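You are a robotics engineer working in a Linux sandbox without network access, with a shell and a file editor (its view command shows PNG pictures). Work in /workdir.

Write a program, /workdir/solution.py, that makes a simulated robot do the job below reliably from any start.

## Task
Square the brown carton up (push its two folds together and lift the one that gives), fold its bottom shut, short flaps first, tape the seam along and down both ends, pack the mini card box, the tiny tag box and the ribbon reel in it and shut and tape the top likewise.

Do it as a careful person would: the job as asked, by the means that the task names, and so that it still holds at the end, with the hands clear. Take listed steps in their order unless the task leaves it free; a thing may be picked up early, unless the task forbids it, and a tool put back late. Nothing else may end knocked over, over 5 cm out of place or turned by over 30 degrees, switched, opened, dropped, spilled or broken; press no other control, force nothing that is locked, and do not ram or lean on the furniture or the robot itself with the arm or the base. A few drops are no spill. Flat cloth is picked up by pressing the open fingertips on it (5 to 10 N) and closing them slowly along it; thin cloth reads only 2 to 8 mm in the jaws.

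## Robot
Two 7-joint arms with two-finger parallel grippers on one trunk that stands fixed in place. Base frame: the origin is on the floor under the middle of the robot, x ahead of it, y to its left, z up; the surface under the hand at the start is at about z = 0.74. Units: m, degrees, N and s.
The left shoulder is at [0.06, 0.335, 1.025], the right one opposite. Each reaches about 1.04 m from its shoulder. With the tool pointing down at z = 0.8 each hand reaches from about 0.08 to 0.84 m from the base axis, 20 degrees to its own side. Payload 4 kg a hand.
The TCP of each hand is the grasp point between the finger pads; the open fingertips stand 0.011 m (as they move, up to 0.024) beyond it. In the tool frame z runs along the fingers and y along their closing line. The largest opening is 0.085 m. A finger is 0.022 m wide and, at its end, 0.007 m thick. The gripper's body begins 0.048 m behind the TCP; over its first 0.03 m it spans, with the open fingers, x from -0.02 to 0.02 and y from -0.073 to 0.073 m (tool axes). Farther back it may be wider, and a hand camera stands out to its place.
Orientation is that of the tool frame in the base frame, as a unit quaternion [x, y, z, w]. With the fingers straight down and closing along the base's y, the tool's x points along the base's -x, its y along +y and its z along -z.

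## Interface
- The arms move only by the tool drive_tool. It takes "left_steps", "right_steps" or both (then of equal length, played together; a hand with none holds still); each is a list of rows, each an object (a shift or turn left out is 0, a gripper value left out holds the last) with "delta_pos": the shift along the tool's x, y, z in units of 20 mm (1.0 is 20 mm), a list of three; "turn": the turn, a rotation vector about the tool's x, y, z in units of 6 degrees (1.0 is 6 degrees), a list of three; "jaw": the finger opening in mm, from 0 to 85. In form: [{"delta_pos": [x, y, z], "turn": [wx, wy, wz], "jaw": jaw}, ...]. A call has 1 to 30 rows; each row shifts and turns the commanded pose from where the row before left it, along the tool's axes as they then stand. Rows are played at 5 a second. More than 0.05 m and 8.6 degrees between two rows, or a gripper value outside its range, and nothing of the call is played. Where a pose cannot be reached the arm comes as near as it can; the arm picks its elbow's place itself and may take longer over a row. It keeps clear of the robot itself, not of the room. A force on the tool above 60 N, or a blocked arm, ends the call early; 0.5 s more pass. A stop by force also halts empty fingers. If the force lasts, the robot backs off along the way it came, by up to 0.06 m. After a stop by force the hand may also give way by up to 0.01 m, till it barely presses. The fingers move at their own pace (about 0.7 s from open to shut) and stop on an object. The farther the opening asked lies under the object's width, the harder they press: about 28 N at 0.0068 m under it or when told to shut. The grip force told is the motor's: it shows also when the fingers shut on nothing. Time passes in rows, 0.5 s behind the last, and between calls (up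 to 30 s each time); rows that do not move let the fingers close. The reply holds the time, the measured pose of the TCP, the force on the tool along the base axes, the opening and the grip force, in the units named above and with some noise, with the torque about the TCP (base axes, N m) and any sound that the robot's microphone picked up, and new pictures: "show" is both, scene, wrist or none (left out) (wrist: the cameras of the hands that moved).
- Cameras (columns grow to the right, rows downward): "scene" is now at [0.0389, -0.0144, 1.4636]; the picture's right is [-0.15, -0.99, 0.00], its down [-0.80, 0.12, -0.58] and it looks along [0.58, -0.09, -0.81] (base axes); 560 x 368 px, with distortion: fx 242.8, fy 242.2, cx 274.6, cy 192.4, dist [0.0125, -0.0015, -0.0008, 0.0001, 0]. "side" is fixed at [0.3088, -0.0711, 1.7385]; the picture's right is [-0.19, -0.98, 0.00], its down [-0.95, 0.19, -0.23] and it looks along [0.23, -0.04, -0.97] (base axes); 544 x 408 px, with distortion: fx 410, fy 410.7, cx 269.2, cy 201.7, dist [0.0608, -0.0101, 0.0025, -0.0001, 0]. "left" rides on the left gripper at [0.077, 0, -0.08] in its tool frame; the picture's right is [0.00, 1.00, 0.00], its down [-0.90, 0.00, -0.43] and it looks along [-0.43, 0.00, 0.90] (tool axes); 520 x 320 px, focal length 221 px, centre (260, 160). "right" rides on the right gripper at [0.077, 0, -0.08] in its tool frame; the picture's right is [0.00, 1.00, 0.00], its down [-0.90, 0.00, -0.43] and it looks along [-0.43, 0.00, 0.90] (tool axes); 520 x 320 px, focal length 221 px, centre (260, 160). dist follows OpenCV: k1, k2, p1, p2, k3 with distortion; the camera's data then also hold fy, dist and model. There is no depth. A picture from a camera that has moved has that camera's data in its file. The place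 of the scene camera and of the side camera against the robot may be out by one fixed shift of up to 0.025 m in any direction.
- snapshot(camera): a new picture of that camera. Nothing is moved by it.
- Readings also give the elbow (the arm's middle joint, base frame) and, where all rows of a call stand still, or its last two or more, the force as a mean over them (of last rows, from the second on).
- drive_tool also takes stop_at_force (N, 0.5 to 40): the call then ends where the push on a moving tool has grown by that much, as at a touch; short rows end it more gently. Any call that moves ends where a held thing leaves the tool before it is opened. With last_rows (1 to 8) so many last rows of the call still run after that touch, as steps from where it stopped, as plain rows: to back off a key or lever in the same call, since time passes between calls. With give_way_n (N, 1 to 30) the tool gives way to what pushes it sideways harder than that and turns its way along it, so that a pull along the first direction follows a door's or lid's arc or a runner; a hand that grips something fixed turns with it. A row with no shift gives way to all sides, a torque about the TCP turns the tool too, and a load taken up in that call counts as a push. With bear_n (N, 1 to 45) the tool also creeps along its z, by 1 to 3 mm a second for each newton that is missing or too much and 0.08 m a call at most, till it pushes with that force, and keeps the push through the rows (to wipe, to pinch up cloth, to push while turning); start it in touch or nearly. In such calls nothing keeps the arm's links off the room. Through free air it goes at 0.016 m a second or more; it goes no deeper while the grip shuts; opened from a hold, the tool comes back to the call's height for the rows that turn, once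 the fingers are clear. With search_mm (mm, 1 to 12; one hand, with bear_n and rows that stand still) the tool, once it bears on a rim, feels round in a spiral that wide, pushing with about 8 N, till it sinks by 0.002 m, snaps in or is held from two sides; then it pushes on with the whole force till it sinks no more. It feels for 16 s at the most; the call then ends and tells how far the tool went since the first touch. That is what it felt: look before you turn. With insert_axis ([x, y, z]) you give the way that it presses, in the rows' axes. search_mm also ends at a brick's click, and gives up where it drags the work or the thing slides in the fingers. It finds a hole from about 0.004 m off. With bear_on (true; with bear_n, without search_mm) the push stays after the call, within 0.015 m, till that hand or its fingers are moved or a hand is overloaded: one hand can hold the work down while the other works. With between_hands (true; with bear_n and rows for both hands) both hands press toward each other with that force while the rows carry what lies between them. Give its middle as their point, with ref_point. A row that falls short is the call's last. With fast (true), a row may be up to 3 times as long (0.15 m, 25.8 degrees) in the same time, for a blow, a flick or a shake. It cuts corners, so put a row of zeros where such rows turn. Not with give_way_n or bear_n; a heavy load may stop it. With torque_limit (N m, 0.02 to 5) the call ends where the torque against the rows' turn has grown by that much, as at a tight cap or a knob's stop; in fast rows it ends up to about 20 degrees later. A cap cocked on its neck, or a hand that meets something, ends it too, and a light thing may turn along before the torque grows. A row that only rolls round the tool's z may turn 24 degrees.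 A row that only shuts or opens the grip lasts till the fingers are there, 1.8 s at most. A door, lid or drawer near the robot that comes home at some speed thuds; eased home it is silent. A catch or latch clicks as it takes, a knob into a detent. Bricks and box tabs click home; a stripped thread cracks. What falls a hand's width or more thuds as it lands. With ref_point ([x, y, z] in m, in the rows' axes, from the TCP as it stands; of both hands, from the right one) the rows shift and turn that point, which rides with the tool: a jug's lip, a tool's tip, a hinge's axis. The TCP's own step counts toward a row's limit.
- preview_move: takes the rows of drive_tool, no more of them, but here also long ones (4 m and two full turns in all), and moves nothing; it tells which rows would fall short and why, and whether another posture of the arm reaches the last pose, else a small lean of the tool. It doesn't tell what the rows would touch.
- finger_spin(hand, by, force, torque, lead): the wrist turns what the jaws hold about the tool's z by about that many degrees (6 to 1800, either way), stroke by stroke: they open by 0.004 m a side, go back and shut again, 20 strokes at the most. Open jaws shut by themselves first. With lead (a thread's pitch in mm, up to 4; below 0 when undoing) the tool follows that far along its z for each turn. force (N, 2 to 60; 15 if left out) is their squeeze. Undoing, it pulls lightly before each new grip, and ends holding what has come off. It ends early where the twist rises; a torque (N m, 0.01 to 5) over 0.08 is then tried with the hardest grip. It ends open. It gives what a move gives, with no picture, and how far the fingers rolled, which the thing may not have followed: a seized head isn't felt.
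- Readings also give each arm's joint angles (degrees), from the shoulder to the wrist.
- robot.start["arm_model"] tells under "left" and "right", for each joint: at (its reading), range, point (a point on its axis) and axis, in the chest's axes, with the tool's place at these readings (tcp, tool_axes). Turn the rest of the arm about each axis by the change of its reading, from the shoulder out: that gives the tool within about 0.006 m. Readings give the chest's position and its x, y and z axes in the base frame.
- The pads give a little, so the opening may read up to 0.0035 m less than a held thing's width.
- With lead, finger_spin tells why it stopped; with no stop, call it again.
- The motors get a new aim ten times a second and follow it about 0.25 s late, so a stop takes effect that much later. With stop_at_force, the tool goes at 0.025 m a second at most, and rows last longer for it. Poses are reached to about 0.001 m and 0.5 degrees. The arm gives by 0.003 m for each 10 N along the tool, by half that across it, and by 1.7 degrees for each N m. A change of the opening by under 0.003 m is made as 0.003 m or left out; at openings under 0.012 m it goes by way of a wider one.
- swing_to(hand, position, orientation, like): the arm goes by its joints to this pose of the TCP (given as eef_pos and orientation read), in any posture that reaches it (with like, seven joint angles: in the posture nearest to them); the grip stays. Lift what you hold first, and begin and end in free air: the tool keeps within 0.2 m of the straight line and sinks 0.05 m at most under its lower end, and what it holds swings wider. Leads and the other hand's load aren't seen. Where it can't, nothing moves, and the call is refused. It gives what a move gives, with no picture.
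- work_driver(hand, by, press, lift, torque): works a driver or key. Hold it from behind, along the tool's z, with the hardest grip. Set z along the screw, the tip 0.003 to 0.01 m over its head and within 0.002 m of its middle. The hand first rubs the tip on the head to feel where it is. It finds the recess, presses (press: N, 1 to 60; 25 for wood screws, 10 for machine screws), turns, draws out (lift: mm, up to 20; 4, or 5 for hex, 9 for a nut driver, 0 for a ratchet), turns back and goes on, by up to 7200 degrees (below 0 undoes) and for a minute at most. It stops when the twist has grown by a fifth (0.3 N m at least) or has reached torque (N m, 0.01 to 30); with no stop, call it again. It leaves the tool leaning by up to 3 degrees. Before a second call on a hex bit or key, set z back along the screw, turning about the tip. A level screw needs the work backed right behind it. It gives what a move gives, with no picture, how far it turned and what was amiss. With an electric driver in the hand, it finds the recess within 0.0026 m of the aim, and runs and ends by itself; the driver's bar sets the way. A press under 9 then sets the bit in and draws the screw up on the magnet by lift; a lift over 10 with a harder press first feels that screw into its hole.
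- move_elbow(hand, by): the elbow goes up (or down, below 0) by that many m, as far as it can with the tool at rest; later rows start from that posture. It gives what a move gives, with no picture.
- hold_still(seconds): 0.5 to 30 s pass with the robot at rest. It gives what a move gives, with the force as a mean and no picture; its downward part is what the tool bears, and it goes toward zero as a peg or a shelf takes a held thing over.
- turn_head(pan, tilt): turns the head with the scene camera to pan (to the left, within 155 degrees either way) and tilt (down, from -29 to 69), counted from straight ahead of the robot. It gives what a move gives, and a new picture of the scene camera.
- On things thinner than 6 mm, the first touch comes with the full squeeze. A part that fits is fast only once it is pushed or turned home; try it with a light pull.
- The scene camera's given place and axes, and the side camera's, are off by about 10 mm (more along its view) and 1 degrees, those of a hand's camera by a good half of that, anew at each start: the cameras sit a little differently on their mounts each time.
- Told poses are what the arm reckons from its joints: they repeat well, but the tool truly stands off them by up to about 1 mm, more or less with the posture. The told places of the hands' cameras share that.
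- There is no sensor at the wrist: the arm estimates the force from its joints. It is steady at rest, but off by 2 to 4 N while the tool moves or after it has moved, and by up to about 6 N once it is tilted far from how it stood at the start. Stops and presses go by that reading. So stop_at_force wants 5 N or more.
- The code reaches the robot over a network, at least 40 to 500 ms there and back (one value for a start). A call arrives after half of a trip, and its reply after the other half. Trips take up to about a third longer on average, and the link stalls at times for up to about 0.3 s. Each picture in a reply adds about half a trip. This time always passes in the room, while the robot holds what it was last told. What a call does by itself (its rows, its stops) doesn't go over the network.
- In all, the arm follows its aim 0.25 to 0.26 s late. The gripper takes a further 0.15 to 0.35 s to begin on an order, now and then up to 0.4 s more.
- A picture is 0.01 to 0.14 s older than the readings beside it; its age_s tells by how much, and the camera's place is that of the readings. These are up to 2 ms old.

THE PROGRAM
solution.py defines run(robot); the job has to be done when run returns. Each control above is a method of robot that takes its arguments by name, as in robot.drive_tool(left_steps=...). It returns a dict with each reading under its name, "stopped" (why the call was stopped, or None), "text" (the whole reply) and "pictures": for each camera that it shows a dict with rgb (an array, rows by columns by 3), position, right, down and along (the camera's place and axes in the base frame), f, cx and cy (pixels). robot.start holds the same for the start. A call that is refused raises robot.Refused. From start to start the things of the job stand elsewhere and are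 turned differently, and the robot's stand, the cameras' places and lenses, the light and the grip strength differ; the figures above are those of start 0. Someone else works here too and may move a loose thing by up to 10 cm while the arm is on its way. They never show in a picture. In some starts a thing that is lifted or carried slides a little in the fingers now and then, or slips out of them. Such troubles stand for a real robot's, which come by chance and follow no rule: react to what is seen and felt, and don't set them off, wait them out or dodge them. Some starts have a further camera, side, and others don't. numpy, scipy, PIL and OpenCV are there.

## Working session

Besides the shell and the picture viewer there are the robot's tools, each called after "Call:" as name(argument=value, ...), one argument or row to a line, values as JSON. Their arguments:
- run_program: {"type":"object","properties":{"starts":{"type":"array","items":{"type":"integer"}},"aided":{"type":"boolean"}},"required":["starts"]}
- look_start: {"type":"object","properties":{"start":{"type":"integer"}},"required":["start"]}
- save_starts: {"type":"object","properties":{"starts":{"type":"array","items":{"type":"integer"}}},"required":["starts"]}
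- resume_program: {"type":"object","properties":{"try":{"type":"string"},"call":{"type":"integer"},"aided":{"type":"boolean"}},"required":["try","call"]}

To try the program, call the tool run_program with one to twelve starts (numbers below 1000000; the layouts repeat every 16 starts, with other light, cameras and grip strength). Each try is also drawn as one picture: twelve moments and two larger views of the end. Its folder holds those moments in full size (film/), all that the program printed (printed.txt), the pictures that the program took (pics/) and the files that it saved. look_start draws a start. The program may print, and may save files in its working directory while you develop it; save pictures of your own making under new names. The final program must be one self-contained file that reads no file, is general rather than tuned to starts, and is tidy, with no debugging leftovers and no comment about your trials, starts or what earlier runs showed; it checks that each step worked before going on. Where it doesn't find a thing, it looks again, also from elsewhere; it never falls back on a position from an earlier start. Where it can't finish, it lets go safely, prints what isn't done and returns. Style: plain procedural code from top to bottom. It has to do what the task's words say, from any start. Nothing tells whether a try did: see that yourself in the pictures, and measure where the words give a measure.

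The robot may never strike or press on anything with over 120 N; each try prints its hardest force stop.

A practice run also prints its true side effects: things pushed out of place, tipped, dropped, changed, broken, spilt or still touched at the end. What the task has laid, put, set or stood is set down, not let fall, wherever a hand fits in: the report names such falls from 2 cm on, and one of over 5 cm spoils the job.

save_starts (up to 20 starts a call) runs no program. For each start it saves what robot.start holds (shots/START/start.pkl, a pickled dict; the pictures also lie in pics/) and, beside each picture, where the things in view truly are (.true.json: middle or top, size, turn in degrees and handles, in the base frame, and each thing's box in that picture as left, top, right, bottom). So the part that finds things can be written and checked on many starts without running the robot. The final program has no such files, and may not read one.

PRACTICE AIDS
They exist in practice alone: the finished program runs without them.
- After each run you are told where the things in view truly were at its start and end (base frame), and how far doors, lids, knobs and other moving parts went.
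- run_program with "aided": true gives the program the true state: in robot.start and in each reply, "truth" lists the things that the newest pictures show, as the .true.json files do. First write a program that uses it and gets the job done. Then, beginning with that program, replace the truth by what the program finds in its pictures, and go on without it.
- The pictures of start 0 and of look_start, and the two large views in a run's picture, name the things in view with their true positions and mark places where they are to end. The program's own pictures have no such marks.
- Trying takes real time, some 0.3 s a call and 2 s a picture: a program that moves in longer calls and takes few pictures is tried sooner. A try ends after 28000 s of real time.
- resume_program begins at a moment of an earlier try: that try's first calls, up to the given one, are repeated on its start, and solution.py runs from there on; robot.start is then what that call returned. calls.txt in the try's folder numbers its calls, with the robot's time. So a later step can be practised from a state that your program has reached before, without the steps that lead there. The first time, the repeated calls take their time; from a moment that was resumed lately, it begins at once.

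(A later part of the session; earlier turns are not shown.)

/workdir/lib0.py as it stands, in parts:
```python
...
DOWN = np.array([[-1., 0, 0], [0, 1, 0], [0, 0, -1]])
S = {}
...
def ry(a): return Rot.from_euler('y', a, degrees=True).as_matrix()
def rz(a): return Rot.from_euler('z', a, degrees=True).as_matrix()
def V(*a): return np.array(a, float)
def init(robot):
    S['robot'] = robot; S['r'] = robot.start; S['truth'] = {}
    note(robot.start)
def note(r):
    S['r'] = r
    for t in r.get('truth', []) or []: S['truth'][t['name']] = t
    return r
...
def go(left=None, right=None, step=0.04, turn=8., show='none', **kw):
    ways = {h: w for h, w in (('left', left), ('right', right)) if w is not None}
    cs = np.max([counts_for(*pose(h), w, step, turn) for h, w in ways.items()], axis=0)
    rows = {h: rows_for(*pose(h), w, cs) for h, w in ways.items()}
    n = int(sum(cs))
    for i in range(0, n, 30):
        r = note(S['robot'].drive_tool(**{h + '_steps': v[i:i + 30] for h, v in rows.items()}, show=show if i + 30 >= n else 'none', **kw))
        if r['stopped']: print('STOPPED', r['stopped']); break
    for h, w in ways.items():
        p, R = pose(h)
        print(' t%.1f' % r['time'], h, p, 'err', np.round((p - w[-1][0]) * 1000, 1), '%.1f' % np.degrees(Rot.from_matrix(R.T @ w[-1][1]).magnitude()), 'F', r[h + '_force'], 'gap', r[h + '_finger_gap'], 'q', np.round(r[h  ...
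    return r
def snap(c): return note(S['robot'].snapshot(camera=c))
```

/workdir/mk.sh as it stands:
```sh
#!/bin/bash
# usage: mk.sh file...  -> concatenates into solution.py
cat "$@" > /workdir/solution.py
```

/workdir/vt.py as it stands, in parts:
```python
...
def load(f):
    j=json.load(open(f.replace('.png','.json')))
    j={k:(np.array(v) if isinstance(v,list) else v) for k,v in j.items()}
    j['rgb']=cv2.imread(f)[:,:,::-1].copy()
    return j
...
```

View /workdir/tmp/a.png

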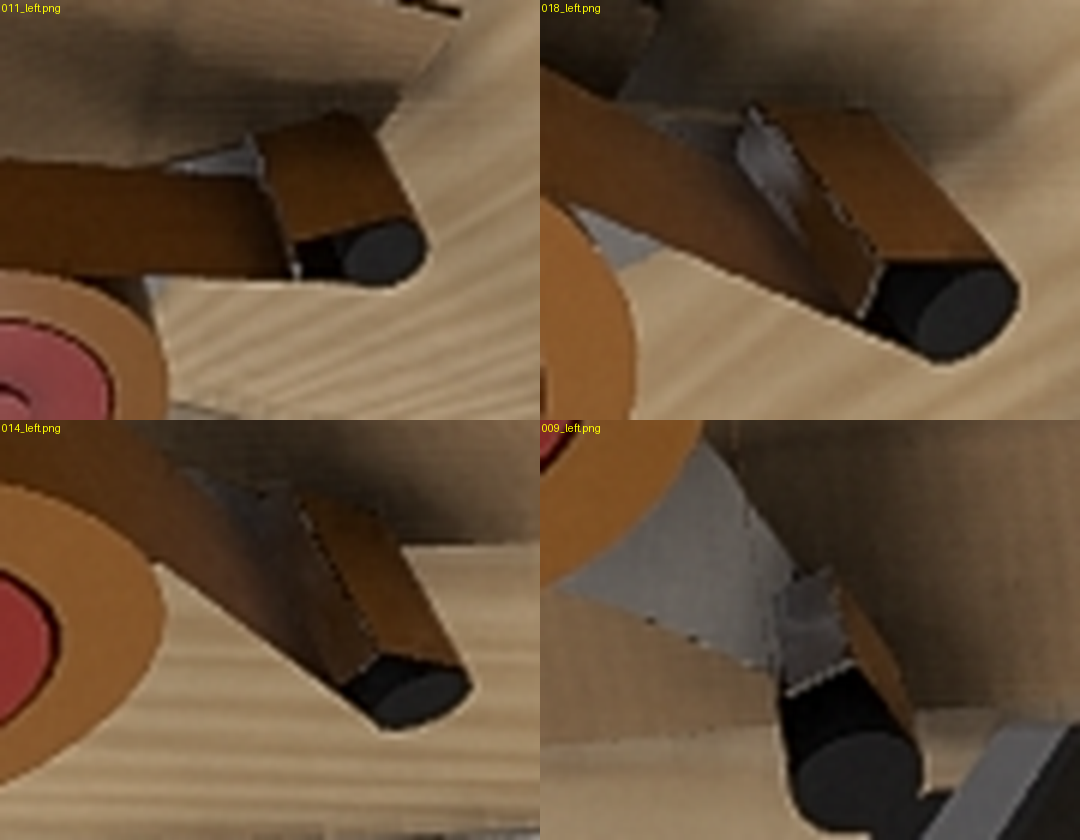

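```bash
cd /workdir; cat > kin.py <<'E'

def fk(h, q):
    m = S['model'][h]
    R, t, pts, axs = np.eye(3), np.zeros(3), [], []
    for a, c, d in zip(m['axis'], m['point'], np.radians(np.asarray(q) - m['at'])):
        pts.append(R @ c + t); axs.append(R @ a)
        K = np.array([[0, -a[2], a[1]], [a[2], 0, -a[0]], [-a[1], a[0], 0]])
        Q = np.eye(3) + np.sin(d) * K + (1 - np.cos(d)) * K @ K
        t = t + R @ (c - Q @ c); R = R @ Q
    return R @ m['tcp'] + t, R @ m['tool'], np.array(pts), np.array(axs)
def load_model(start):
    S['model'] = {}
    ch = np.array(start['chest position'])
    for h, m in start['arm_model'].items():
        ax = np.array(m['axis'], float)
        S['model'][h] = dict(at=np.array(m['at']), axis=ax / np.linalg.norm(ax, axis=1)[:, None], point=np.array(m['point']) + ch,
            tcp=np.array(m['tcp']) + ch, tool=Rot.from_matrix(np.array(m['tool_axes']).T).as_matrix(), lo=np.array(m['range'])[:, 0], hi=np.array(m['range'])[:, 1])
def ik(h, p, R, q0, pull=0.0, iters=60):
    m = S['model'][h]; q = np.array(q0, float)
    mid, half = (m['lo'] + m['hi']) / 2, (m['hi'] - m['lo']) / 2
    for i in range(iters):
        c, C, pts, axs = fk(h, q)
        e = np.r_[p - c, 0.3 * Rot.from_matrix(R @ C.T).as_rotvec()]
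        J = np.vstack([np.cross(axs, c - pts).T, 0.3 * axs.T])
        Ji = J.T @ np.linalg.inv(J @ J.T + 1e-4 * np.eye(6))
        dq = Ji @ e
        if pull and i < iters - 8:
            dq += (np.eye(7) - Ji @ J) @ (-pull * ((q - mid) / half) ** 5 * 100 / half)
        elif np.linalg.norm(e) < 2e-4: break
        q = np.clip(q + np.degrees(dq) * min(1, 0.4 / max(1e-9, np.abs(dq).max())), m['lo'], m['hi'])
    return q, np.linalg.norm(e), min(np.minimum(q - m['lo'], m['hi'] - q))
E
cat > k1.py <<'E'
import pickle
exec(open('lib0.py').read()); exec(open('kin.py').read())
st=pickle.load(open('shots/0/start.pkl','rb')); load_model(st)
def track(h,way,q=None,n=12):
    q=S['model'][h]['at'] if q is None else q
    p,R=fk(h,q)[:2]
    for P,Q in way:
        rv=Rot.from_matrix(R.T@Q).as_rotvec()
        for k in range(1,n+1): q,e,mg=ik(h,p+(P-p)*k/n,R@Rot.from_rotvec(rv*k/n).as_matrix(),q,pull=0.3,iters=20)
        p,R=P,Q
        print(h,P,np.round(q).astype(int),'e%.4f'%e,'mg%.0f'%mg,'elb',fk(h,q)[2][3])
    return q
if __name__=='__main__':
    track('left',[(V(.47,.05,.9),rz(-90)@DOWN),(V(.47,.05,.9),rz(-180)@DOWN),(V(.47,.05,.9),rz(-263)@DOWN),(V(.47,.02,.76),rz(-263)@ry(-30)@DOWN),(V(.47,.02,.76),rz(-263)@ry(-45)@DOWN)])
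    track('right',[(V(.5,-.32,.9),rz(-83)@DOWN),(V(.5,-.32,.76),rz(-83)@ry(30)@DOWN),(V(.5,-.32,.76),rz(-83)@ry(45)@DOWN),(V(.49,-.18,.86),rz(-83)@ry(60)@DOWN)])
    print((rz(-83)@ry(30)@DOWN))
E
python3 k1.py
```

```text
left [0.47 0.05 0.9 ] [  -2   75 -102   87   76  102  175] e0.0336 mg0 elb [0.4653 0.3557 1.1363]
left [0.47 0.05 0.9 ] [   4   88 -121   86   88  117  175] e0.4896 mg0 elb [0.4806 0.3168 1.0433]
left [0.47 0.05 0.9 ] [ -3  67 -91  87  68  92  -2] e0.0000 mg25 elb [0.4451 0.363  1.1919]
left [0.47 0.02 0.76] [ 43  64 -10  62  25  82  24] e0.0000 mg35 elb [0.3416 0.0772 1.2091]
left [0.47 0.02 0.76] [57 76 21 43  6 99 37] e0.0001 mg18 elb [ 0.2898 -0.0089  1.1227]
right [ 0.5  -0.32  0.9 ] [-28  34 -44  99  28  58  70] e0.0000 mg46 elb [ 0.2635 -0.4455  1.3746]
right [ 0.5  -0.32  0.76] [-48  64 -53  98  25  46  90] e0.0000 mg47 elb [ 0.307  -0.6139  1.2135]
right [ 0.5  -0.32  0.76] [-55  75 -58  92  19  54 101] e0.0000 mg51 elb [ 0.2876 -0.6657  1.1378]
right [ 0.49 -0.18  0.86] [-50  75 -66  99   6  47  98] e0.0000 mg46 elb [ 0.3144 -0.6443  1.1421]
[[-0.1055  0.9925 -0.0609]
 [ 0.8596  0.1219  0.4963]
 [ 0.5     0.     -0.866 ]]
```

```bash
cd /workdir; cat >> lib0.py <<'E'
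def tip(gap): return 0.011 + 0.0533 * (np.sqrt(1 - ((gap / 2000 - 0.005) / 0.057) ** 2) - 0.753)
def ang(name):
    t = {t['name']: t for t in S['r'].get('truth', [])}.get('brown carton ' + name)
    return None if t is None else t['now']
def tr():
    T = {t['name']: t for t in S['r'].get('truth', [])}
    s = ''
    for n, t in T.items():
        if 'now' in t: s += ' %s=%.0f' % (''.join(w[0] for w in n.split()[2:]), t['now'])
    for n in ('brown carton', 'red tape gun'):
        if n in T: s += ' | %s %s y%.0f t%.0f' % (n[:5], T[n]['centre'], T[n]['yaw'], T[n]['tilt'])
    print('   TRUTH', s)
def wait(t=0.5):
    r = note(S['robot'].hold_still(seconds=t))
    print('   wait L', r['left_force'], r['left_finger_gap'], 'R', r['right_force'], r['right_ft_torque'], r['right_finger_gap'])
    return r
E
cat > e3.py <<'E'

def run(robot):
    init(robot)
    c = S['truth']['brown carton']; yaw = c['yaw']
    X = rz(yaw)[:, 0]; Z = V(0, 0, 1)
    O = V(*c['centre'][:2], 0.74) - 0.095 * X
    gap = 50
    def hand(h, x, z, t):
        R = rz(yaw if h == 'right' else yaw + 180) @ ry(t) @ DOWN
        return (O + x * X + z * Z - R[:, 2] * tip(gap) - R[:, 0] * 0.011, R, gap)
    go(left=[hand('left', -0.01, 0.12, 20)], right=[hand('right', 0.345, 0.12, 5)])
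    go(left=[hand('left', -0.01, 0.02, 20)], right=[hand('right', 0.345, 0.02, 5)])
    wait()
    go(left=[hand('left', -0.006, 0.0095, 20)], right=[hand('right', 0.335, 0.004, 5)], step=0.005)
    wait()
    go(left=[hand('left', 0.003, 0.0095, 20)], right=[hand('right', 0.326, 0.004, 5)], step=0.003, show='scene'); tr()
    for x, z, t in [(0.322, 0.005, 5), (0.319, 0.010, 5), (0.317, 0.02, 8), (0.312, 0.035, 15), (0.30, 0.055, 25), (0.28, 0.075, 35), (0.25, 0.09, 45), (0.22, 0.10, 50), (0.192, 0.10, 55)]:
        go(right=[hand('right', x, z, t)], step=0.005); tr()
        print(S['r']['left_force'])
    snap('scene'); tr()
    go(right=[hand('right', 0.23, 0.10, 55)], step=0.005); tr()
    go(right=[hand('right', 0.33, 0.15, 55)], step=0.01); tr()
    wait(3); snap('scene'); tr()
E
./mk.sh lib0.py e3.py
```

```text
(no output)
```

Call:
run_program(
  starts=[0],
  aided=true,
)

```text
start 0: the program crashed; ended at 22 s after 16 calls; force stops 0; side effects: carton left is still touched; picture: runs/004_start0/film.png
truly, at the start (base frame, m): brown carton middle [0.481, -0.077, 0.742], turned -83.0 degrees; mini card box middle [0.633, 0.079, 0.756], turned 9.0 degrees; brown carton inside top [0.442, -0.082, 0.811], turned -83.0 degrees; tiny tag box middle [0.503, 0.1, 0.754], turned 144.0 degrees; ribbon reel middle [0.764, 0.078, 0.753], turned -167.0 degrees; brown carton back top flap middle [0.576, -0.202, 0.75], turned to 0.0 degrees (shut 90.0, open 0.0); brown carton back wall middle [0.497, -0.211, 0.75], turned to 178.0 degrees (shut 90.0, open 0.0); brown carton back bottom flap middle [0.417, -0.221, 0.75], turned to 0.0 degrees (shut 90.0, open 0.0); red tape gun middle [0.538, -0.52, 0.769], turned 5.0 degrees; brown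 carton front top flap middle [0.56, -0.068, 0.742], turned to 0.0 degrees (shut 90.0, open 0.0); brown carton left top flap middle [0.553, -0.041, 0.748], turned to 0.0 degrees (shut 90.0, open 0.0); brown carton left wall middle [0.478, -0.05, 0.748], turned to 2.0 degrees (shut 90.0, open 0.0); brown carton front bottom flap middle [0.401, -0.087, 0.742], turned to 0.0 degrees (shut 90.0, open 0.0); carton leaflet middle [0.878, -0.221, 0.873], turned -81.0 degrees; brown carton left bottom flap middle [0.402, -0.059, 0.748], turned to 0.0 degrees (shut 90.0, open 0.0)
truly, at the end (base frame, m): brown carton middle [0.479, -0.071, 0.742], turned -83.0 degrees; mini card box middle [0.633, 0.079, 0.756], turned 9.0 degrees; brown carton inside top [0.44, -0.076, 0.811], turned -83.0 degrees; tiny tag box middle [0.503, 0.1, 0.754], turned 144.0 degrees; ribbon reel middle [0.764, 0.078, 0.753], turned -167.0 degrees; brown carton left wall middle [0.476, -0.044, 0.748], turned to 2.0 degrees (shut 90.0, open 0.0); brown carton back wall middle [0.496, -0.205, 0.75], turned to 178.0 degrees (shut 90.0, open 0.0); brown carton left top flap middle [0.552, -0.034, 0.748], turned to 0.0 degrees (shut 90.0, open 0.0); brown carton left bottom flap middle [0.4, -0.053, 0.748], turned to 0.0 degrees (shut 90.0, open 0.0); brown carton back bottom flap middle [0.417, -0.215, 0.75], turned to 0.0 degrees (shut 90.0, open 0.0); brown carton back top flap middle [0.576, -0.195, 0.75], turned to 0.0 degrees (shut 90.0, open 0.0); brown carton front top flap middle [0.559, -0.061, 0.742], turned to 0.0 degrees (shut 90.0, open 0.0); brown carton front bottom flap middle [0.4, -0.081, 0.742], turned to 0.0 degrees (shut 90.0, open 0.0); red tape gun middle [0.538, -0.52, 0.769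], turned 5.0 degrees; carton leaflet middle [0.878, -0.221, 0.873], turned -81.0 degrees
truly, parts that move: brown carton back top flap turns from 90 (shut) to 0 (open) degrees: 0 at the start, 0 to 0 on the way, 0 at the end; brown carton back wall turns from 90 (shut) to 0 (open) degrees: 178 at the start, 178 to 178 on the way, 178 at the end; brown carton back bottom flap turns from 90 (shut) to 0 (open) degrees: 0 at the start, 0 to 0 on the way, 0 at the end; brown carton front top flap turns from 90 (shut) to 0 (open) degrees: 0 at the start, 0 to 0 on the way, 0 at the end; brown carton left top flap turns from 90 (shut) to 0 (open) degrees: 0 at the start, 0 to 0 on the way, 0 at the end; brown carton left wall turns from 90 (shut) to 0 (open) degrees: 2 at the start, 2 to 2 on the way, 2 at the end; brown carton front bottom flap turns from 90 (shut) to 0 (open) degrees: 0 at the start, 0 to 0 on the way, 0 at the end; brown carton left bottom flap turns from 90 (shut) to 0 (open) degrees: 0 at the start, 0 to 0 on the way, 0 at the end
4] 0.4 F [0.9, 1.6, -0.4] gap 0.0504 q [-33, 49, -41, 101, 23, 43, 82]
   TRUTH  lw=2 ltf=0 lbf=0 bw=178 ftf=0 fbf=0 bbf=0 btf=0 | brown [0.479, -0.071, 0.742] y-83 t0 | red t [0.538, -0.52, 0.769] y5 t0
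[1.6, 0.4, 2.2]
 t14.4 right [ 0.5081 -0.2991  0.8085] err [-0.2 -0.  -0.7] 0.3 F [1.7, 1.6, 0.9] gap 0.0504 q [-41, 54, -49, 99, 18, 47, 90]
   TRUTH  lw=2 ltf=0 lbf=0 bw=178 ftf=0 fbf=0 bbf=0 btf=0 | brown [0.479, -0.071, 0.742] y-83 t0 | red t [0.538, -0.52, 0.769] y5 t0
[1.5, 0.7, 2.3]
 t15.9 right [ 0.5061 -0.2814  0.826 ] err [ 0.  -0.   0.3] 0.1 F [1.4, 1.0, 1.0] gap 0.0504 q [-46, 58, -54, 97, 13, 50, 94]
   TRUTH  lw=2 bw=178 ltf=0 lbf=0 ftf=0 fbf=0 bbf=0 btf=0 | brown [0.479, -0.071, 0.742] y-83 t0 | red t [0.538, -0.52, 0.769] y5 t0
[1.4, 0.8, 2.0]
 t17.9 right [ 0.5025 -0.2536  0.8376] err [-0.1 -0.5  0.7] 0.4 F [1.3, 2.7, 1.2] gap 0.0504 q [-49, 64, -58, 96, 9, 52, 98]
   TRUTH  lw=2 bw=178 ltf=0 lbf=0 bbf=0 btf=0 ftf=0 fbf=0 | brown [0.479, -0.071, 0.742] y-83 t0 | red t [0.538, -0.52, 0.769] y5 t0
[1.4, 0.6, 2.2]
 t19.8 right [ 0.4988 -0.2233  0.8446] err [-0.2  0.6 -0.3] 0.3 F [1.5, 2.9, -0.7] gap 0.0504 q [-49, 67, -60, 97, 6, 50, 98]
   TRUTH  lw=2 bw=178 ltf=0 lbf=0 bbf=0 btf=0 ftf=0 fbf=0 | brown [0.479, -0.071, 0.742] y-83 t0 | red t [0.538, -0.52, 0.769] y5 t0
[1.5, 0.2, 1.7]
 t21.6 right [ 0.4955 -0.1968  0.8429] err [-0.2 -0.4 -0. ] 0.4 F [2.9, 2.0, 0.7] gap 0.0504 q [-48, 71, -62, 98, 5, 47, 100]
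   TRUTH  lw=2 bw=178 ltf=0 lbf=0 bbf=0 btf=0 ftf=0 fbf=0 | brown [0.479, -0.071, 0.742] y-83 t0 | red t [0.538, -0.52, 0.769] y5 t0
[1.5, 0.3, 1.9]
   TRUTH  lw=2 bw=178 ltf=0 lbf=0 bbf=0 btf=0 ftf=0 fbf=0 | brown [0.479, -0.071, 0.742] y-83 t0 | red t [0.538, -0.52, 0.769] y5 t0
Traceback (most recent call last):
  File "solution.py", line 89, in run
    go(right=[hand('right', 0.23, 0.10, 55)], step=0.005); tr()
    ~~^^^^^^^^^^^^^^^^^^^^^^^^^^^^^^^^^^^^^^^^^^^^^^^^^^^
  File "solution.py", line 42, in go
    cs = np.max([counts_for(*pose(h), w, step, turn) for h, w in ways.items()], axis=0)
                             ~~~~^^^
  File "solution.py", line 19, in pose
    return np.array(r[h + '_eef_pos'], float), Rot.from_quat(r[h + '_orientation']).as_matrix()
                    ~^^^^^^^^^^^^^^^^
KeyError: 'right_eef_pos'
```

```bash
cd /workdir; R=runs/004_start0; grep -v TRUTH $R/printed.txt | head -19 | cut -c1-130
python3 - <<'E'
s=open('lib0.py').read()
s=s.replace("    S['r'] = r\n    for t","    S['r'] = {**S['r'], **r}\n    for t")
open('lib0.py','w').write(s)
E
```

```text
 t3.2 left [0.4666 0.0446 0.8755] err [ 0.5  0.1 -0.3] 0.3 F [0.7, -1.4, 2.9] gap 0.0504 q [16, 31, -12, 104, -18, 36, 70]
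 t3.2 right [ 0.5125 -0.3378  0.8803] err [-0.5  0.   0.6] 0.3 F [1.1, 0.1, 0.4] gap 0.0504 q [-30, 37, -40, 98, 22, 55, 79]
 t4.3 left [0.4661 0.0436 0.7759] err [ 0.  -0.9  0.1] 0.3 F [0.9, -3.2, 2.1] gap 0.0504 q [14, 43, -15, 109, -21, 20, 78]
 t4.3 right [ 0.5137 -0.3377  0.7794] err [ 0.7  0.1 -0.3] 0.4 F [0.3, 1.8, 1.2] gap 0.0504 q [-26, 46, -34, 103, 29, 41, 76]
   wait L [1.0, -3.3, 1.7] 0.0504 R [-0.4, 1.0, 1.2] [-0.16, -0.13, 0.01] 0.0504
 t6.8 left [0.4668 0.0404 0.7647] err [ 0.2 -0.2 -0.6] 0.3 F [0.2, -1.4, 3.4] gap 0.0504 q [14, 44, -15, 108, -21, 19, 78]
 t6.8 right [ 0.5115 -0.3279  0.7635] err [-0.3 -0.  -0.2] 0.3 F [-0.3, 1.4, 0.3] gap 0.0504 q [-24, 48, -32, 104, 30, 38, 73]
   wait L [0.1, -1.3, 3.4] 0.0504 R [-0.4, 1.3, 0.3] [-0.26, -0.05, 0.04] 0.0504
 t9.0 left [0.4673 0.0315 0.7654] err [-0.4 -0.1  0.1] 0.5 F [1.7, 0.7, 0.5] gap 0.0504 q [17, 44, -14, 108, -21, 19, 76]
 t9.0 right [ 0.5108 -0.3192  0.7639] err [ 0.1 -0.2  0.2] 0.5 F [0.5, 0.7, -1.1] gap 0.0504 q [-22, 48, -32, 104, 30, 38, 72]
 t9.8 right [ 0.5102 -0.315   0.765 ] err [-0.  -0.   0.3] 0.3 F [0.2, 1.2, -0.1] gap 0.0504 q [-22, 47, -32, 104, 30, 38, 72]
[1.8, 0.7, 0.6]
 t10.7 right [ 0.5099 -0.3117  0.7689] err [ 0.   0.3 -0.8] 0.4 F [1.0, -1.2, -0.8] gap 0.0504 q [-22, 47, -32, 104, 30, 38, 71]
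[1.5, 0.7, 1.3]
 t11.8 right [ 0.5103 -0.3109  0.7797] err [0.6 0.1 0.7] 0.3 F [-0.6, 1.5, -0.4] gap 0.0504 q [-26, 47, -35, 103, 27, 40, 75]
[1.6, 0.6, 1.9]
 t13.0 right [ 0.5094 -0.3084  0.7918] err [ 0.  -0.1 -0.4] 0.4 F [0.9, 1.6, -0.4] gap 0.0504 q [-33, 49, -41, 101, 23, 43, 82]
[1.6, 0.4, 2.2]
 t14.4 right [ 0.5081 -0.2991  0.8085] err [-0.2 -0.  -0.7] 0.3 F [1.7, 1.6, 0.9] gap 0.0504 q [-41, 54, -49, 99, 18, 47, 90]
```

```bash
cd /workdir; cat >> lib0.py <<'E'
_log = open('log.txt', 'w')
def print(*a):
    _log.write(' '.join(str(x) for x in a) + '\n'); _log.flush()
E
sed -i "s/, 'q', np.round(r\[h + '_joint angles'\]).astype(int).tolist())/, *(['q', np.round(r[h + '_joint angles']).astype(int).tolist()] if S.get('q') else []))/" lib0.py
cat > e3.py <<'E'

def run(robot):
    init(robot)
    c = S['truth']['brown carton']; yaw = c['yaw']
    X = rz(yaw)[:, 0]; Z = V(0, 0, 1)
    O = V(*c['centre'][:2], 0.74) - 0.095 * X
    gap = 50
    def hand(h, x, z, t):
        R = rz(yaw if h == 'right' else yaw + 180) @ ry(t) @ DOWN
        return (O + x * X + z * Z - R[:, 2] * tip(gap) - R[:, 0] * 0.011, R, gap)
    go(left=[hand('left', -0.01, 0.12, 5)], right=[hand('right', 0.345, 0.12, 5)])
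    go(left=[hand('left', -0.01, 0.02, 5)], right=[hand('right', 0.345, 0.02, 5)])
    go(left=[hand('left', -0.006, 0.0035, 5)], right=[hand('right', 0.335, 0.0035, 5)], step=0.005)
    go(left=[hand('left', 0.0, 0.0035, 5)], right=[hand('right', 0.326, 0.0035, 5)], step=0.003, show='scene'); tr()
    x = 0.326
    for i in range(8):
        x -= 0.002
        r = go(right=[hand('right', x, 0.0035, 5)], step=0.005); tr()
        if r['right_force'][1] < -7: break
    x0 = x
    for dx, z, t in [(0.001, 0.008, 5), (0.002, 0.015, 5), (0.005, 0.025, 5), (0.009, 0.035, 10), (0.02, 0.055, 20), (0.04, 0.075, 35), (0.07, 0.09, 45)]:
        go(right=[hand('right', x0 - dx, z, t)], step=0.005); tr()
    go(left=[hand('left', 0.0, 0.017, 40)], step=0.005); tr()
    for x, z, t in [(0.22, 0.10, 50), (0.192, 0.10, 55)]:
        go(right=[hand('right', x, z, t)], step=0.005); tr()
    snap('scene'); tr()
    go(right=[hand('right', 0.23, 0.10, 55)], step=0.005); tr()
    go(right=[hand('right', 0.33, 0.15, 55)], step=0.01); tr()
    wait(3); snap('scene'); tr()
E
./mk.sh lib0.py e3.py
```

```text
(no output)
```

Call:
run_program(
  starts=[0],
  aided=true,
)

```text
start 0: the program ran to its end; ended at 33 s after 24 calls; force stops 1, the hardest at 65 N; side effects: none; picture: runs/005_start0/film.png
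truly, at the start (base frame, m): brown carton middle [0.481, -0.077, 0.742], turned -83.0 degrees; mini card box middle [0.633, 0.079, 0.756], turned 9.0 degrees; brown carton inside top [0.442, -0.082, 0.811], turned -83.0 degrees; tiny tag box middle [0.503, 0.1, 0.754], turned 144.0 degrees; ribbon reel middle [0.764, 0.078, 0.753], turned -167.0 degrees; brown carton back top flap middle [0.576, -0.202, 0.75], turned to 0.0 degrees (shut 90.0, open 0.0); brown carton back wall middle [0.497, -0.211, 0.75], turned to 178.0 degrees (shut 90.0, open 0.0); brown carton back bottom flap middle [0.417, -0.221, 0.75], turned to 0.0 degrees (shut 90.0, open 0.0); red tape gun middle [0.538, -0.52, 0.769], turned 5.0 degrees; brown carton front top flap middle [0.56, -0.068, 0.742], turned to 0.0 degrees (shut 90.0, open 0.0); brown carton left top flap middle [0.553, -0.041, 0.748], turned to 0.0 degrees (shut 90.0, open 0.0); brown carton left wall middle [0.478, -0.05, 0.748], turned to 2.0 degrees (shut 90.0, open 0.0); brown carton front bottom flap middle [0.401, -0.087, 0.742], turned to 0.0 degrees (shut 90.0, open 0.0); carton leaflet middle [0.878, -0.221, 0.873], turned -81.0 degrees; brown carton left bottom flap middle [0.402, -0.059, 0.748], turned to 0.0 degrees (shut 90.0, open 0.0)
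truly, at the end (base frame, m): brown carton middle [0.48, -0.054, 0.742], turned -84.0 degrees; mini card box middle [0.633, 0.079, 0.756], turned 9.0 degrees; brown carton inside top [0.44, -0.057, 0.811], turned -84.0 degrees; tiny tag box middle [0.504, 0.108, 0.754], turned 146.0 degrees; ribbon reel middle [0.764, 0.078, 0.753], turned -167.0 degrees; brown carton left wall middle [0.477, -0.026, 0.748], turned to 2.0 degrees (shut 90.0, open 0.0); brown carton left bottom flap middle [0.401, -0.034, 0.748], turned to 0.1 degrees (shut 90.0, open 0.0); brown carton left top flap middle [0.553, -0.019, 0.748], turned to 0.2 degrees (shut 90.0, open 0.0); brown carton front bottom flap middle [0.4, -0.061, 0.742], turned to -0.0 degrees (shut 90.0, open 0.0); brown carton front top flap middle [0.559, -0.046, 0.742], turned to 0.0 degrees (shut 90.0, open 0.0); brown carton right wall middle [0.496, -0.216, 0.744], turned to 2.0 degrees (shut 90.0, open 0.0); brown carton back wall middle [0.493, -0.188, 0.75], turned to 178.0 degrees (shut 90.0, open 0.0); brown carton back top flap middle [0.573, -0.18, 0.75], turned to 0.4 degrees (shut 90.0, open 0.0); brown carton back bottom flap middle [0.413, -0.196, 0.75], turned to 0.4 degrees (shut 90.0, open 0.0); red tape gun middle [0.538, -0.52, 0.769], turned 5.0 degrees; carton leaflet middle [0.878, -0.221, 0.873], turned -81.0 degrees
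truly, parts that move: brown carton back top flap turns from 90 (shut) to 0 (open) degrees: 0 at the start, 0 to 0.4 on the way, 0.4 at the end; brown carton back wall turns from 90 (shut) to 0 (open) degrees: 178 at the start, 178 to 178 on the way, 178 at the end; brown carton back bottom flap turns from 90 (shut) to 0 (open) degrees: 0 at the start, 0 to 0.4 on the way, 0.4 at the end; brown carton front top flap turns from 90 (shut) to 0 (open) degrees: 0 at the start, 0 to 0 on the way, 0 at the end; brown carton left top flap turns from 90 (shut) to 0 (open) degrees: 0 at the start, 0 to 0.2 on the way, 0.2 at the end; brown carton left wall turns from 90 (shut) to 0 (open) degrees: 2 at the start, 2 to 2 on the way, 2 at the end; brown carton front bottom flap turns from 90 (shut) to 0 (open) degrees: 0 at the start, 0 to 0 on the way, -0 at the end; brown carton left bottom flap turns from 90 (shut) to 0 (open) degrees: 0 at the start, 0 to 0.1 on the way, 0.1 at the end
```

```bash
cd /workdir; R=$(ls -d runs/* | tail -1); ls $R; tail -n +7 $R/log.txt | sed 's/| red.*//' | cut -c1-150
```

```text
calls.txt
film
film.png
log.txt
pics
printed.txt
solution.py
 t7.0 left [0.4686 0.0307 0.7637] err [0.7 0.7 0.5] 0.2 F [1.6, -1.1, 2.8] gap 0.0504
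 t7.0 right [ 0.5112 -0.3192  0.7636] err [ 0.5 -0.2  0.4] 0.1 F [-1.3, 0.8, -1.8] gap 0.0504
   TRUTH  lw=2 bw=178 ltf=0 lbf=0 btf=0 ftf=0 bbf=0 fbf=0 | brown [0.481, -0.077, 0.742] y-83 t0 
 t7.8 right [ 0.5103 -0.3169  0.7633] err [-0.2  0.1  0.1] 0.5 F [1.0, 0.3, -0.9] gap 0.0504
   TRUTH  lw=2 bw=178 ltf=0 lbf=0 btf=0 bbf=0 ftf=0 fbf=0 | brown [0.481, -0.076, 0.742] y-83 t0 
 t8.5 right [ 0.5107 -0.3159  0.7634] err [ 0.5 -0.9  0.2] 0.2 F [-0.8, -2.7, 0.2] gap 0.0504
   TRUTH  lw=2 bw=178 ltf=0 lbf=0 btf=0 bbf=0 ftf=0 fbf=0 | brown [0.481, -0.075, 0.742] y-83 t0 
 t9.3 right [ 0.5099 -0.3148  0.7634] err [-0.1 -1.8  0.2] 0.4 F [1.4, -3.6, -0.8] gap 0.0504
   TRUTH  lw=2 bw=178 ltf=0 lbf=0 btf=0 bbf=0 ftf=0 fbf=0 | brown [0.48, -0.074, 0.742] y-83 t0 
 t10.0 right [ 0.5104 -0.3131  0.763 ] err [ 0.7 -2.1 -0.2] 0.6 F [1.1, -6.3, 1.9] gap 0.0504
   TRUTH  lw=2 bw=178 ltf=0 lbf=0 btf=0 bbf=0 ftf=0 fbf=0 | brown [0.48, -0.072, 0.742] y-83 t0 
 t10.8 right [ 0.5093 -0.3107  0.7632] err [-0.2 -1.7 -0. ] 0.4 F [2.7, -10.5, -0.1] gap 0.0504
   TRUTH  lw=2 bw=178 ltf=0 lbf=0 btf=0 bbf=0 ftf=0 fbf=0 | brown [0.48, -0.07, 0.742] y-83 t0 
 t11.8 right [ 0.5095 -0.31    0.768 ] err [ 0.1 -2.   0.3] 0.2 F [1.7, -10.5, -0.5] gap 0.0504
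   TRUTH  lw=2 bw=178 ltf=0 lbf=0 btf=0 ftf=0 bbf=0 fbf=0 | brown [0.48, -0.069, 0.743] y-83 t1 
 t12.7 right [ 0.5095 -0.3081  0.7741] err [ 0.3 -1.1 -0.6] 0.4 F [4.2, -13.8, 0.4] gap 0.0504
   TRUTH  lw=2 bw=178 ltf=0 lbf=0 btf=0 ftf=0 fbf=0 bbf=0 | brown [0.48, -0.068, 0.745] y-83 t2 
 t13.8 right [ 0.5087 -0.3062  0.7855] err [-0.2 -2.1  0.8] 0.4 F [4.6, -16.6, -0.6] gap 0.0508
   TRUTH  lw=2 bw=178 ltf=0 lbf=0 ftf=0 fbf=0 btf=0 bbf=0 | brown [0.479, -0.066, 0.748] y-83 t4 
 t14.8 right [ 0.5098 -0.3049  0.7939] err [ 1.2 -3.1  0.3] 0.1 F [4.3, -20.1, 0.4] gap 0.0508
   TRUTH  lw=2 ltf=0 lbf=0 bw=178 ftf=0 fbf=0 btf=0 bbf=0 | brown [0.48, -0.064, 0.751] y-83 t6 
 t17.1 right [ 0.5068 -0.2876  0.811 ] err [-0.8  6.2  0.2] 1.4 F [2.9, -10.7, 4.1] gap 0.05
   TRUTH  lw=2 bw=178 ltf=0 lbf=0 bbf=0 btf=0 ftf=0 fbf=0 | brown [0.48, -0.064, 0.768] y-83 t16 
 t18.4 right [ 0.503  -0.2709  0.8255] err [-2.6  6.5 -0.2] 1.3 F [-0.5, -7.1, 4.6] gap 0.0504
   TRUTH  lw=2 bw=178 ltf=0 lbf=0 bbf=0 btf=0 ftf=0 fbf=0 | brown [0.48, -0.07, 0.777] y-83 t22 
 t20.0 right [ 0.5038 -0.2542  0.8383] err [ 1.7 -5.   1.4] 0.4 F [0.5, -11.1, 4.2] gap 0.0508
   TRUTH  bw=178 lw=2 ltf=0 bbf=0 lbf=0 btf=0 ftf=0 fbf=0 | brown [0.481, -0.064, 0.78] y-83 t24 
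 t22.0 left [0.4686 0.0444 0.7632] err [ 1.8  5.5 -2.6] 0.6 F [-0.7, 18.4, -3.0] gap 0.0504
   TRUTH  bw=178 lw=2 bbf=0 btf=0 lbf=0 ltf=0 fbf=0 ftf=0 | brown [0.482, -0.065, 0.787] y-83 t22 
 t24.2 right [ 0.5056 -0.2403  0.8499] err [  6.6 -16.4   5. ] 0.8 F [5.3, -43.9, 21.0] gap 0.0517
   TRUTH  bw=178 lw=2 bbf=0 btf=0 lbf=0 ltf=0 fbf=0 ftf=0 | brown [0.482, -0.054, 0.79] y-83 t24 
STOPPED stopped in row 4 (right hand): the force on the tool passed its limit at 65 N (the readings are from after the stop); the commanded pose is no
 t25.5 right [ 0.5054 -0.2338  0.8489] err [  9.7 -37.4   6. ] 3.4 F [0.0, 2.4, -0.2] gap 0.0496
   TRUTH  bw=178 lw=2 ltf=0 bbf=0 lbf=0 btf=0 ftf=-0 fbf=0 | brown [0.481, -0.044, 0.781] y-82 t25 
   TRUTH  bw=178 lw=2 ltf=0 lbf=0 bbf=0 btf=0 ftf=-0 fbf=0 | brown [0.481, -0.044, 0.781] y-82 t24 
 t27.0 right [ 0.501  -0.2361  0.8439] err [ 0.7 -2.   1. ] 0.2 F [1.7, 2.7, 0.1] gap 0.0508
   TRUTH  bw=178 lw=2 btf=0 ltf=0 lbf=0 bbf=0 ftf=-0 fbf=0 | brown [0.478, -0.045, 0.779] y-84 t23 
 t29.8 right [ 0.5116 -0.3335  0.8918] err [-0.9 -0.1 -1.1] 0.4 F [0.5, 3.6, -0.5] gap 0.0508
   TRUTH  lw=2 lbf=0 ltf=0 fbf=-0 ftf=0 bw=178 btf=0 bbf=0 | brown [0.48, -0.054, 0.742] y-84 t0 
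   wait L [-0.5, -0.9, 5.9] 0.0491 R [0.3, 3.3, -0.8] [-0.1, -0.13, -0.25] 0.0508
   TRUTH  lw=2 lbf=0 ltf=0 fbf=-0 ftf=0 bw=178 btf=0 bbf=0 | brown [0.48, -0.054, 0.742] y-84 t0 
```

```bash
cd /workdir; cat > e3.py <<'E'

def run(robot):
    init(robot)
    Z = V(0, 0, 1)
    gap = 50
    P = print
    first = True
    for (tl, zl, tr_, zr) in [(0, 0.001, 0, 0.002), (10, 0.0035, 10, 0.008), (20, 0.0035, 20, 0.008), (0, 0.001, -4, 0.002)]:
        snap('scene')
        c = S['truth']['brown carton']; yaw = c['yaw']
        X = rz(yaw)[:, 0]
        O = V(*c['centre'][:2], 0.74) - 0.095 * X
        def hand(h, x, z, t):
            R = rz(yaw if h == 'right' else yaw + 180) @ ry(t) @ DOWN
            return (O + x * X + z * Z - R[:, 2] * tip(gap) - R[:, 0] * 0.011, R, gap)
        P('CONFIG', tl, zl, tr_, zr)
        go(left=[hand('left', -0.01, 0.03, tl)], right=[hand('right', 0.345, 0.03, tr_)])
        go(left=[hand('left', -0.006, zl + 0.004, tl), hand('left', -0.004, zl + (0.005 if tl > 15 else 0), tl)], right=[hand('right', 0.335, zr + 0.004, tr_), hand('right', 0.331, zr, tr_)], step=0.005)
        d = 0; lift = 0
        for i in range(14):
            d += 0.0015
            r = go(left=[hand('left', -0.001 + d, zl + lift, tl)], right=[hand('right', 0.328 - d, zr + lift, tr_)], step=0.005)
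            F = (r['left_force'][1] - r['right_force'][1]) / 2
            P('>> d %.4f lift %.3f F %.1f' % (d, lift, F), ang('left wall'), S['truth']['brown carton']['centre'], S['truth']['brown carton']['tilt'])
            if F > 8: lift = min(lift + 0.004, 0.008)
            if F > 35: break
        snap('scene')
        go(left=[hand('left', -0.003, zl + lift, tl), hand('left', -0.012, 0.03, tl)], right=[hand('right', 0.33, zr + lift, tr_), hand('right', 0.345, 0.03, tr_)], step=0.005)
        P('>> released', ang('left wall'))
E
./mk.sh lib0.py e3.py
```

```text
(no output)
```

Call:
run_program(
  starts=[0],
  aided=true,
)

```text
start 0: the program ran to its end; ended at 66 s after 63 calls; force stops 0; side effects: carton is still touched; carton right is still touched; carton back is still touched; carton left is still touched; picture: runs/006_start0/film.png
truly, at the start (base frame, m): brown carton middle [0.481, -0.077, 0.742], turned -83.0 degrees; mini card box middle [0.633, 0.079, 0.756], turned 9.0 degrees; brown carton inside top [0.442, -0.082, 0.811], turned -83.0 degrees; tiny tag box middle [0.503, 0.1, 0.754], turned 144.0 degrees; ribbon reel middle [0.764, 0.078, 0.753], turned -167.0 degrees; brown carton back top flap middle [0.576, -0.202, 0.75], turned to 0.0 degrees (shut 90.0, open 0.0); brown carton back wall middle [0.497, -0.211, 0.75], turned to 178.0 degrees (shut 90.0, open 0.0); brown carton back bottom flap middle [0.417, -0.221, 0.75], turned to 0.0 degrees (shut 90.0, open 0.0); red tape gun middle [0.538, -0.52, 0.769], turned 5.0 degrees; brown carton front top flap middle [0.56, -0.068, 0.742], turned to 0.0 degrees (shut 90.0, open 0.0); brown carton left top flap middle [0.553, -0.041, 0.748], turned to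 0.0 degrees (shut 90.0, open 0.0); brown carton left wall middle [0.478, -0.05, 0.748], turned to 2.0 degrees (shut 90.0, open 0.0); brown carton front bottom flap middle [0.401, -0.087, 0.742], turned to 0.0 degrees (shut 90.0, open 0.0); carton leaflet middle [0.878, -0.221, 0.873], turned -81.0 degrees; brown carton left bottom flap middle [0.402, -0.059, 0.748], turned to 0.0 degrees (shut 90.0, open 0.0)
truly, at the end (base frame, m): brown carton middle [0.471, -0.034, 0.758], turned -83.0 degrees; mini card box middle [0.633, 0.079, 0.756], turned 9.0 degrees; brown carton inside top [0.433, -0.051, 0.827], turned -83.0 degrees; tiny tag box middle [0.494, 0.111, 0.765], turned 156.0 degrees; ribbon reel middle [0.764, 0.078, 0.753], turned -167.0 degrees; brown carton left wall middle [0.468, -0.006, 0.795], turned to 23.9 degrees (shut 90.0, open 0.0); brown carton back wall middle [0.487, -0.165, 0.794], turned to 156.1 degrees (shut 90.0, open 0.0); brown carton left bottom flap middle [0.392, -0.016, 0.795], turned to -0.0 degrees (shut 90.0, open 0.0); brown carton left top flap middle [0.543, 0.003, 0.795], turned to 0.0 degrees (shut 90.0, open 0.0); brown carton right bottom flap middle [0.415, -0.202, 0.758], turned to 0.1 degrees (shut 90.0, open 0.0); brown carton back top flap middle [0.567, -0.155, 0.794], turned to 0.0 degrees (shut 90.0, open 0.0); brown carton back bottom flap middle [0.408, -0.175, 0.794], turned to 0.0 degrees (shut 90.0, open 0.0); brown carton front bottom flap middle [0.392, -0.044, 0.759], turned to 0.4 degrees (shut 90.0, open 0.0); brown carton front top flap middle [0.551, -0.025, 0.759], turned to 0.3 degrees (shut 90.0, open 0.0); red tape gun middle [0.538, -0.52, 0.769], turned 5.0 degrees; carton leaflet middle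 [0.878, -0.221, 0.873], turned -81.0 degrees
truly, parts that move: brown carton back top flap turns from 90 (shut) to 0 (open) degrees: 0 at the start, 0 to 0 on the way, 0 at the end; brown carton back wall turns from 90 (shut) to 0 (open) degrees: 178 at the start, 156.1 to 178 on the way, 156.1 at the end; brown carton back bottom flap turns from 90 (shut) to 0 (open) degrees: 0 at the start, 0 to 0 on the way, 0 at the end; brown carton front top flap turns from 90 (shut) to 0 (open) degrees: 0 at the start, 0 to 0.4 on the way, 0.3 at the end; brown carton left top flap turns from 90 (shut) to 0 (open) degrees: 0 at the start, 0 to 0 on the way, 0 at the end; brown carton left wall turns from 90 (shut) to 0 (open) degrees: 2 at the start, 2 to 23.9 on the way, 23.9 at the end; brown carton front bottom flap turns from 90 (shut) to 0 (open) degrees: 0 at the start, 0 to 0.5 on the way, 0.4 at the end; brown carton left bottom flap turns from 90 (shut) to 0 (open) degrees: 0 at the start, 0 to 0 on the way, -0 at the end
```

```bash
cd /workdir; R=$(ls -d runs/* | tail -1); grep -E '>>|CONFIG|STOP' $R/log.txt | cut -c1-150
```

```text
CONFIG 0 0.001 0 0.002
>> d 0.0015 lift 0.000 F -1.1 2.0 [0.481, -0.077, 0.742] 0
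>> d 0.0030 lift 0.000 F 1.1 2.0 [0.481, -0.078, 0.742] 0
>> d 0.0045 lift 0.000 F 3.4 2.0 [0.481, -0.078, 0.742] 0
>> d 0.0060 lift 0.000 F 8.6 2.0 [0.481, -0.078, 0.742] 0
>> d 0.0075 lift 0.004 F 14.6 2.0 [0.481, -0.078, 0.743] 0
>> d 0.0090 lift 0.008 F 22.9 2.0 [0.481, -0.078, 0.749] 0
>> d 0.0105 lift 0.008 F 33.6 7.7 [0.481, -0.078, 0.745] 2
STOPPED stopped in row 2 (left hand): the arm was blocked (hand on something outside); the commanded pose is now the measured one
>> d 0.0120 lift 0.008 F -0.9 5.2 [0.476, -0.075, 0.747] 2
>> d 0.0135 lift 0.008 F -0.6 2.0 [0.477, -0.066, 0.742] 0
>> d 0.0150 lift 0.008 F -0.2 2.0 [0.477, -0.065, 0.742] 0
>> d 0.0165 lift 0.008 F 0.0 2.0 [0.477, -0.064, 0.742] 0
>> d 0.0180 lift 0.008 F -0.4 2.0 [0.477, -0.063, 0.742] 0
>> d 0.0195 lift 0.008 F 0.2 2.0 [0.477, -0.06, 0.742] 0
>> d 0.0210 lift 0.008 F -0.9 2.0 [0.477, -0.06, 0.742] 0
>> released 2.0
CONFIG 10 0.0035 10 0.008
>> d 0.0015 lift 0.000 F -0.2 2.0 [0.477, -0.06, 0.742] 0
>> d 0.0030 lift 0.000 F 2.1 2.0 [0.477, -0.06, 0.742] 0
>> d 0.0045 lift 0.000 F 5.0 2.0 [0.477, -0.06, 0.742] 0
>> d 0.0060 lift 0.000 F 9.9 2.0 [0.478, -0.061, 0.742] 0
>> d 0.0075 lift 0.004 F 15.8 2.0 [0.478, -0.061, 0.743] 1
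>> d 0.0090 lift 0.008 F 25.2 7.2 [0.477, -0.061, 0.744] 1
>> d 0.0105 lift 0.008 F 35.0 7.8 [0.477, -0.061, 0.745] 2
>> d 0.0120 lift 0.008 F 43.5 8.1 [0.478, -0.063, 0.745] 2
>> released 20.6
CONFIG 20 0.0035 20 0.008
>> d 0.0015 lift 0.000 F 0.7 2.6 [0.476, -0.065, 0.742] 0
>> d 0.0030 lift 0.000 F 1.2 2.7 [0.475, -0.063, 0.742] 0
>> d 0.0045 lift 0.000 F 4.2 2.7 [0.475, -0.063, 0.742] 0
>> d 0.0060 lift 0.000 F 8.8 2.6 [0.476, -0.063, 0.742] 0
>> d 0.0075 lift 0.004 F 14.3 4.5 [0.476, -0.063, 0.742] 0
>> d 0.0090 lift 0.008 F 18.9 6.0 [0.476, -0.063, 0.742] 0
>> d 0.0105 lift 0.008 F 19.9 6.2 [0.475, -0.062, 0.742] 0
>> d 0.0120 lift 0.008 F 8.6 5.8 [0.471, -0.045, 0.742] 0
>> d 0.0135 lift 0.008 F -1.3 2.0 [0.472, -0.044, 0.742] 0
>> d 0.0150 lift 0.008 F -3.2 2.0 [0.474, -0.042, 0.742] 0
>> d 0.0165 lift 0.008 F -1.9 2.0 [0.474, -0.042, 0.742] 0
>> d 0.0180 lift 0.008 F -0.4 2.0 [0.474, -0.043, 0.742] 0
>> d 0.0195 lift 0.008 F -0.6 2.0 [0.472, -0.047, 0.742] 0
>> d 0.0210 lift 0.008 F -0.1 2.0 [0.472, -0.047, 0.742] 0
STOPPED stopped in row 9 (left hand): the held thing left the tool; the commanded pose is now the measured one
>> released 2.0
CONFIG 0 0.001 -4 0.002
>> d 0.0015 lift 0.000 F -0.6 2.1 [0.471, -0.03, 0.742] 0
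>> d 0.0030 lift 0.000 F 1.5 2.0 [0.47, -0.029, 0.742] 0
>> d 0.0045 lift 0.000 F 5.2 2.0 [0.47, -0.03, 0.742] 0
>> d 0.0060 lift 0.000 F 10.0 2.0 [0.47, -0.03, 0.742] 0
>> d 0.0075 lift 0.004 F 16.1 4.6 [0.47, -0.03, 0.743] 1
>> d 0.0090 lift 0.008 F 24.9 8.1 [0.471, -0.03, 0.745] 2
>> d 0.0105 lift 0.008 F 35.0 7.8 [0.471, -0.03, 0.745] 2
>> released 23.8
```

```bash
cd /workdir; cat > e3.py <<'E'

def run(robot):
    init(robot)
    Z = V(0, 0, 1)
    gap = 50
    c = S['truth']['brown carton']; yaw = c['yaw']
    X = rz(yaw)[:, 0]
    O = V(*c['centre'][:2], 0.74) - 0.095 * X
    def hand(h, x, z, t):
        R = rz(yaw if h == 'right' else yaw + 180) @ ry(t) @ DOWN
        return (O + x * X + z * Z - R[:, 2] * tip(gap) - R[:, 0] * 0.011, R, gap)
    def st(s):
        r = S['r']
        print('>>', s, 'FL', r['left_force'], 'FR', r['right_force'], ang('left wall'), ang('right wall'), S['truth']['brown carton']['centre'], S['truth']['brown carton']['tilt'])
    go(left=[hand('left', -0.01, 0.12, 6)], right=[hand('right', 0.345, 0.12, 8)])
    go(left=[hand('left', -0.01, 0.02, 6)], right=[hand('right', 0.345, 0.02, 8)])
    go(left=[hand('left', -0.006, 0.0035, 6), hand('left', 0.005, 0.0035, 6)], right=[hand('right', 0.335, 0.008, 8), hand('right', 0.322, 0.008, 8)], step=0.004, show='scene'); st('sq')
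    for x, z, t in [(0.320, 0.012, 8), (0.317, 0.02, 8), (0.315, 0.03, 8), (0.313, 0.045, 12), (0.307, 0.06, 16), (0.295, 0.08, 22)]:
        go(right=[hand('right', x, z, t)], step=0.005); st('x %.3f' % x)
    go(left=[hand('left', 0.005, 0.0085, 20)], step=0.005); st('tilt')
    go(right=[hand('right', 0.28, 0.095, 30)], step=0.005, show='scene'); st('')
    go(left=[hand('left', 0.005, 0.017, 45)], step=0.005); st('tilt')
    for x, z, t in [(0.26, 0.105, 40), (0.23, 0.11, 50), (0.21, 0.11, 55), (0.19, 0.11, 55)]:
        go(right=[hand('right', x, z, t)], step=0.005); st('x %.3f' % x)
    snap('scene')
    go(right=[hand('right', 0.30, 0.11, 55)], step=0.01); st('released')
    wait(3); snap('scene'); st('')
    go(left=[hand('left', 0.003, 0.02, 60)], step=0.005); st('tilt')
    for x in (0.17, 0.15):
        go(right=[hand('right', x, 0.10, 55)], step=0.01); st('x %.3f' % x)
        go(right=[hand('right', 0.30, 0.11, 55)], step=0.01); st('released')
    wait(10); snap('scene'); st('')
E
./mk.sh lib0.py e3.py
```

```text
(no output)
```

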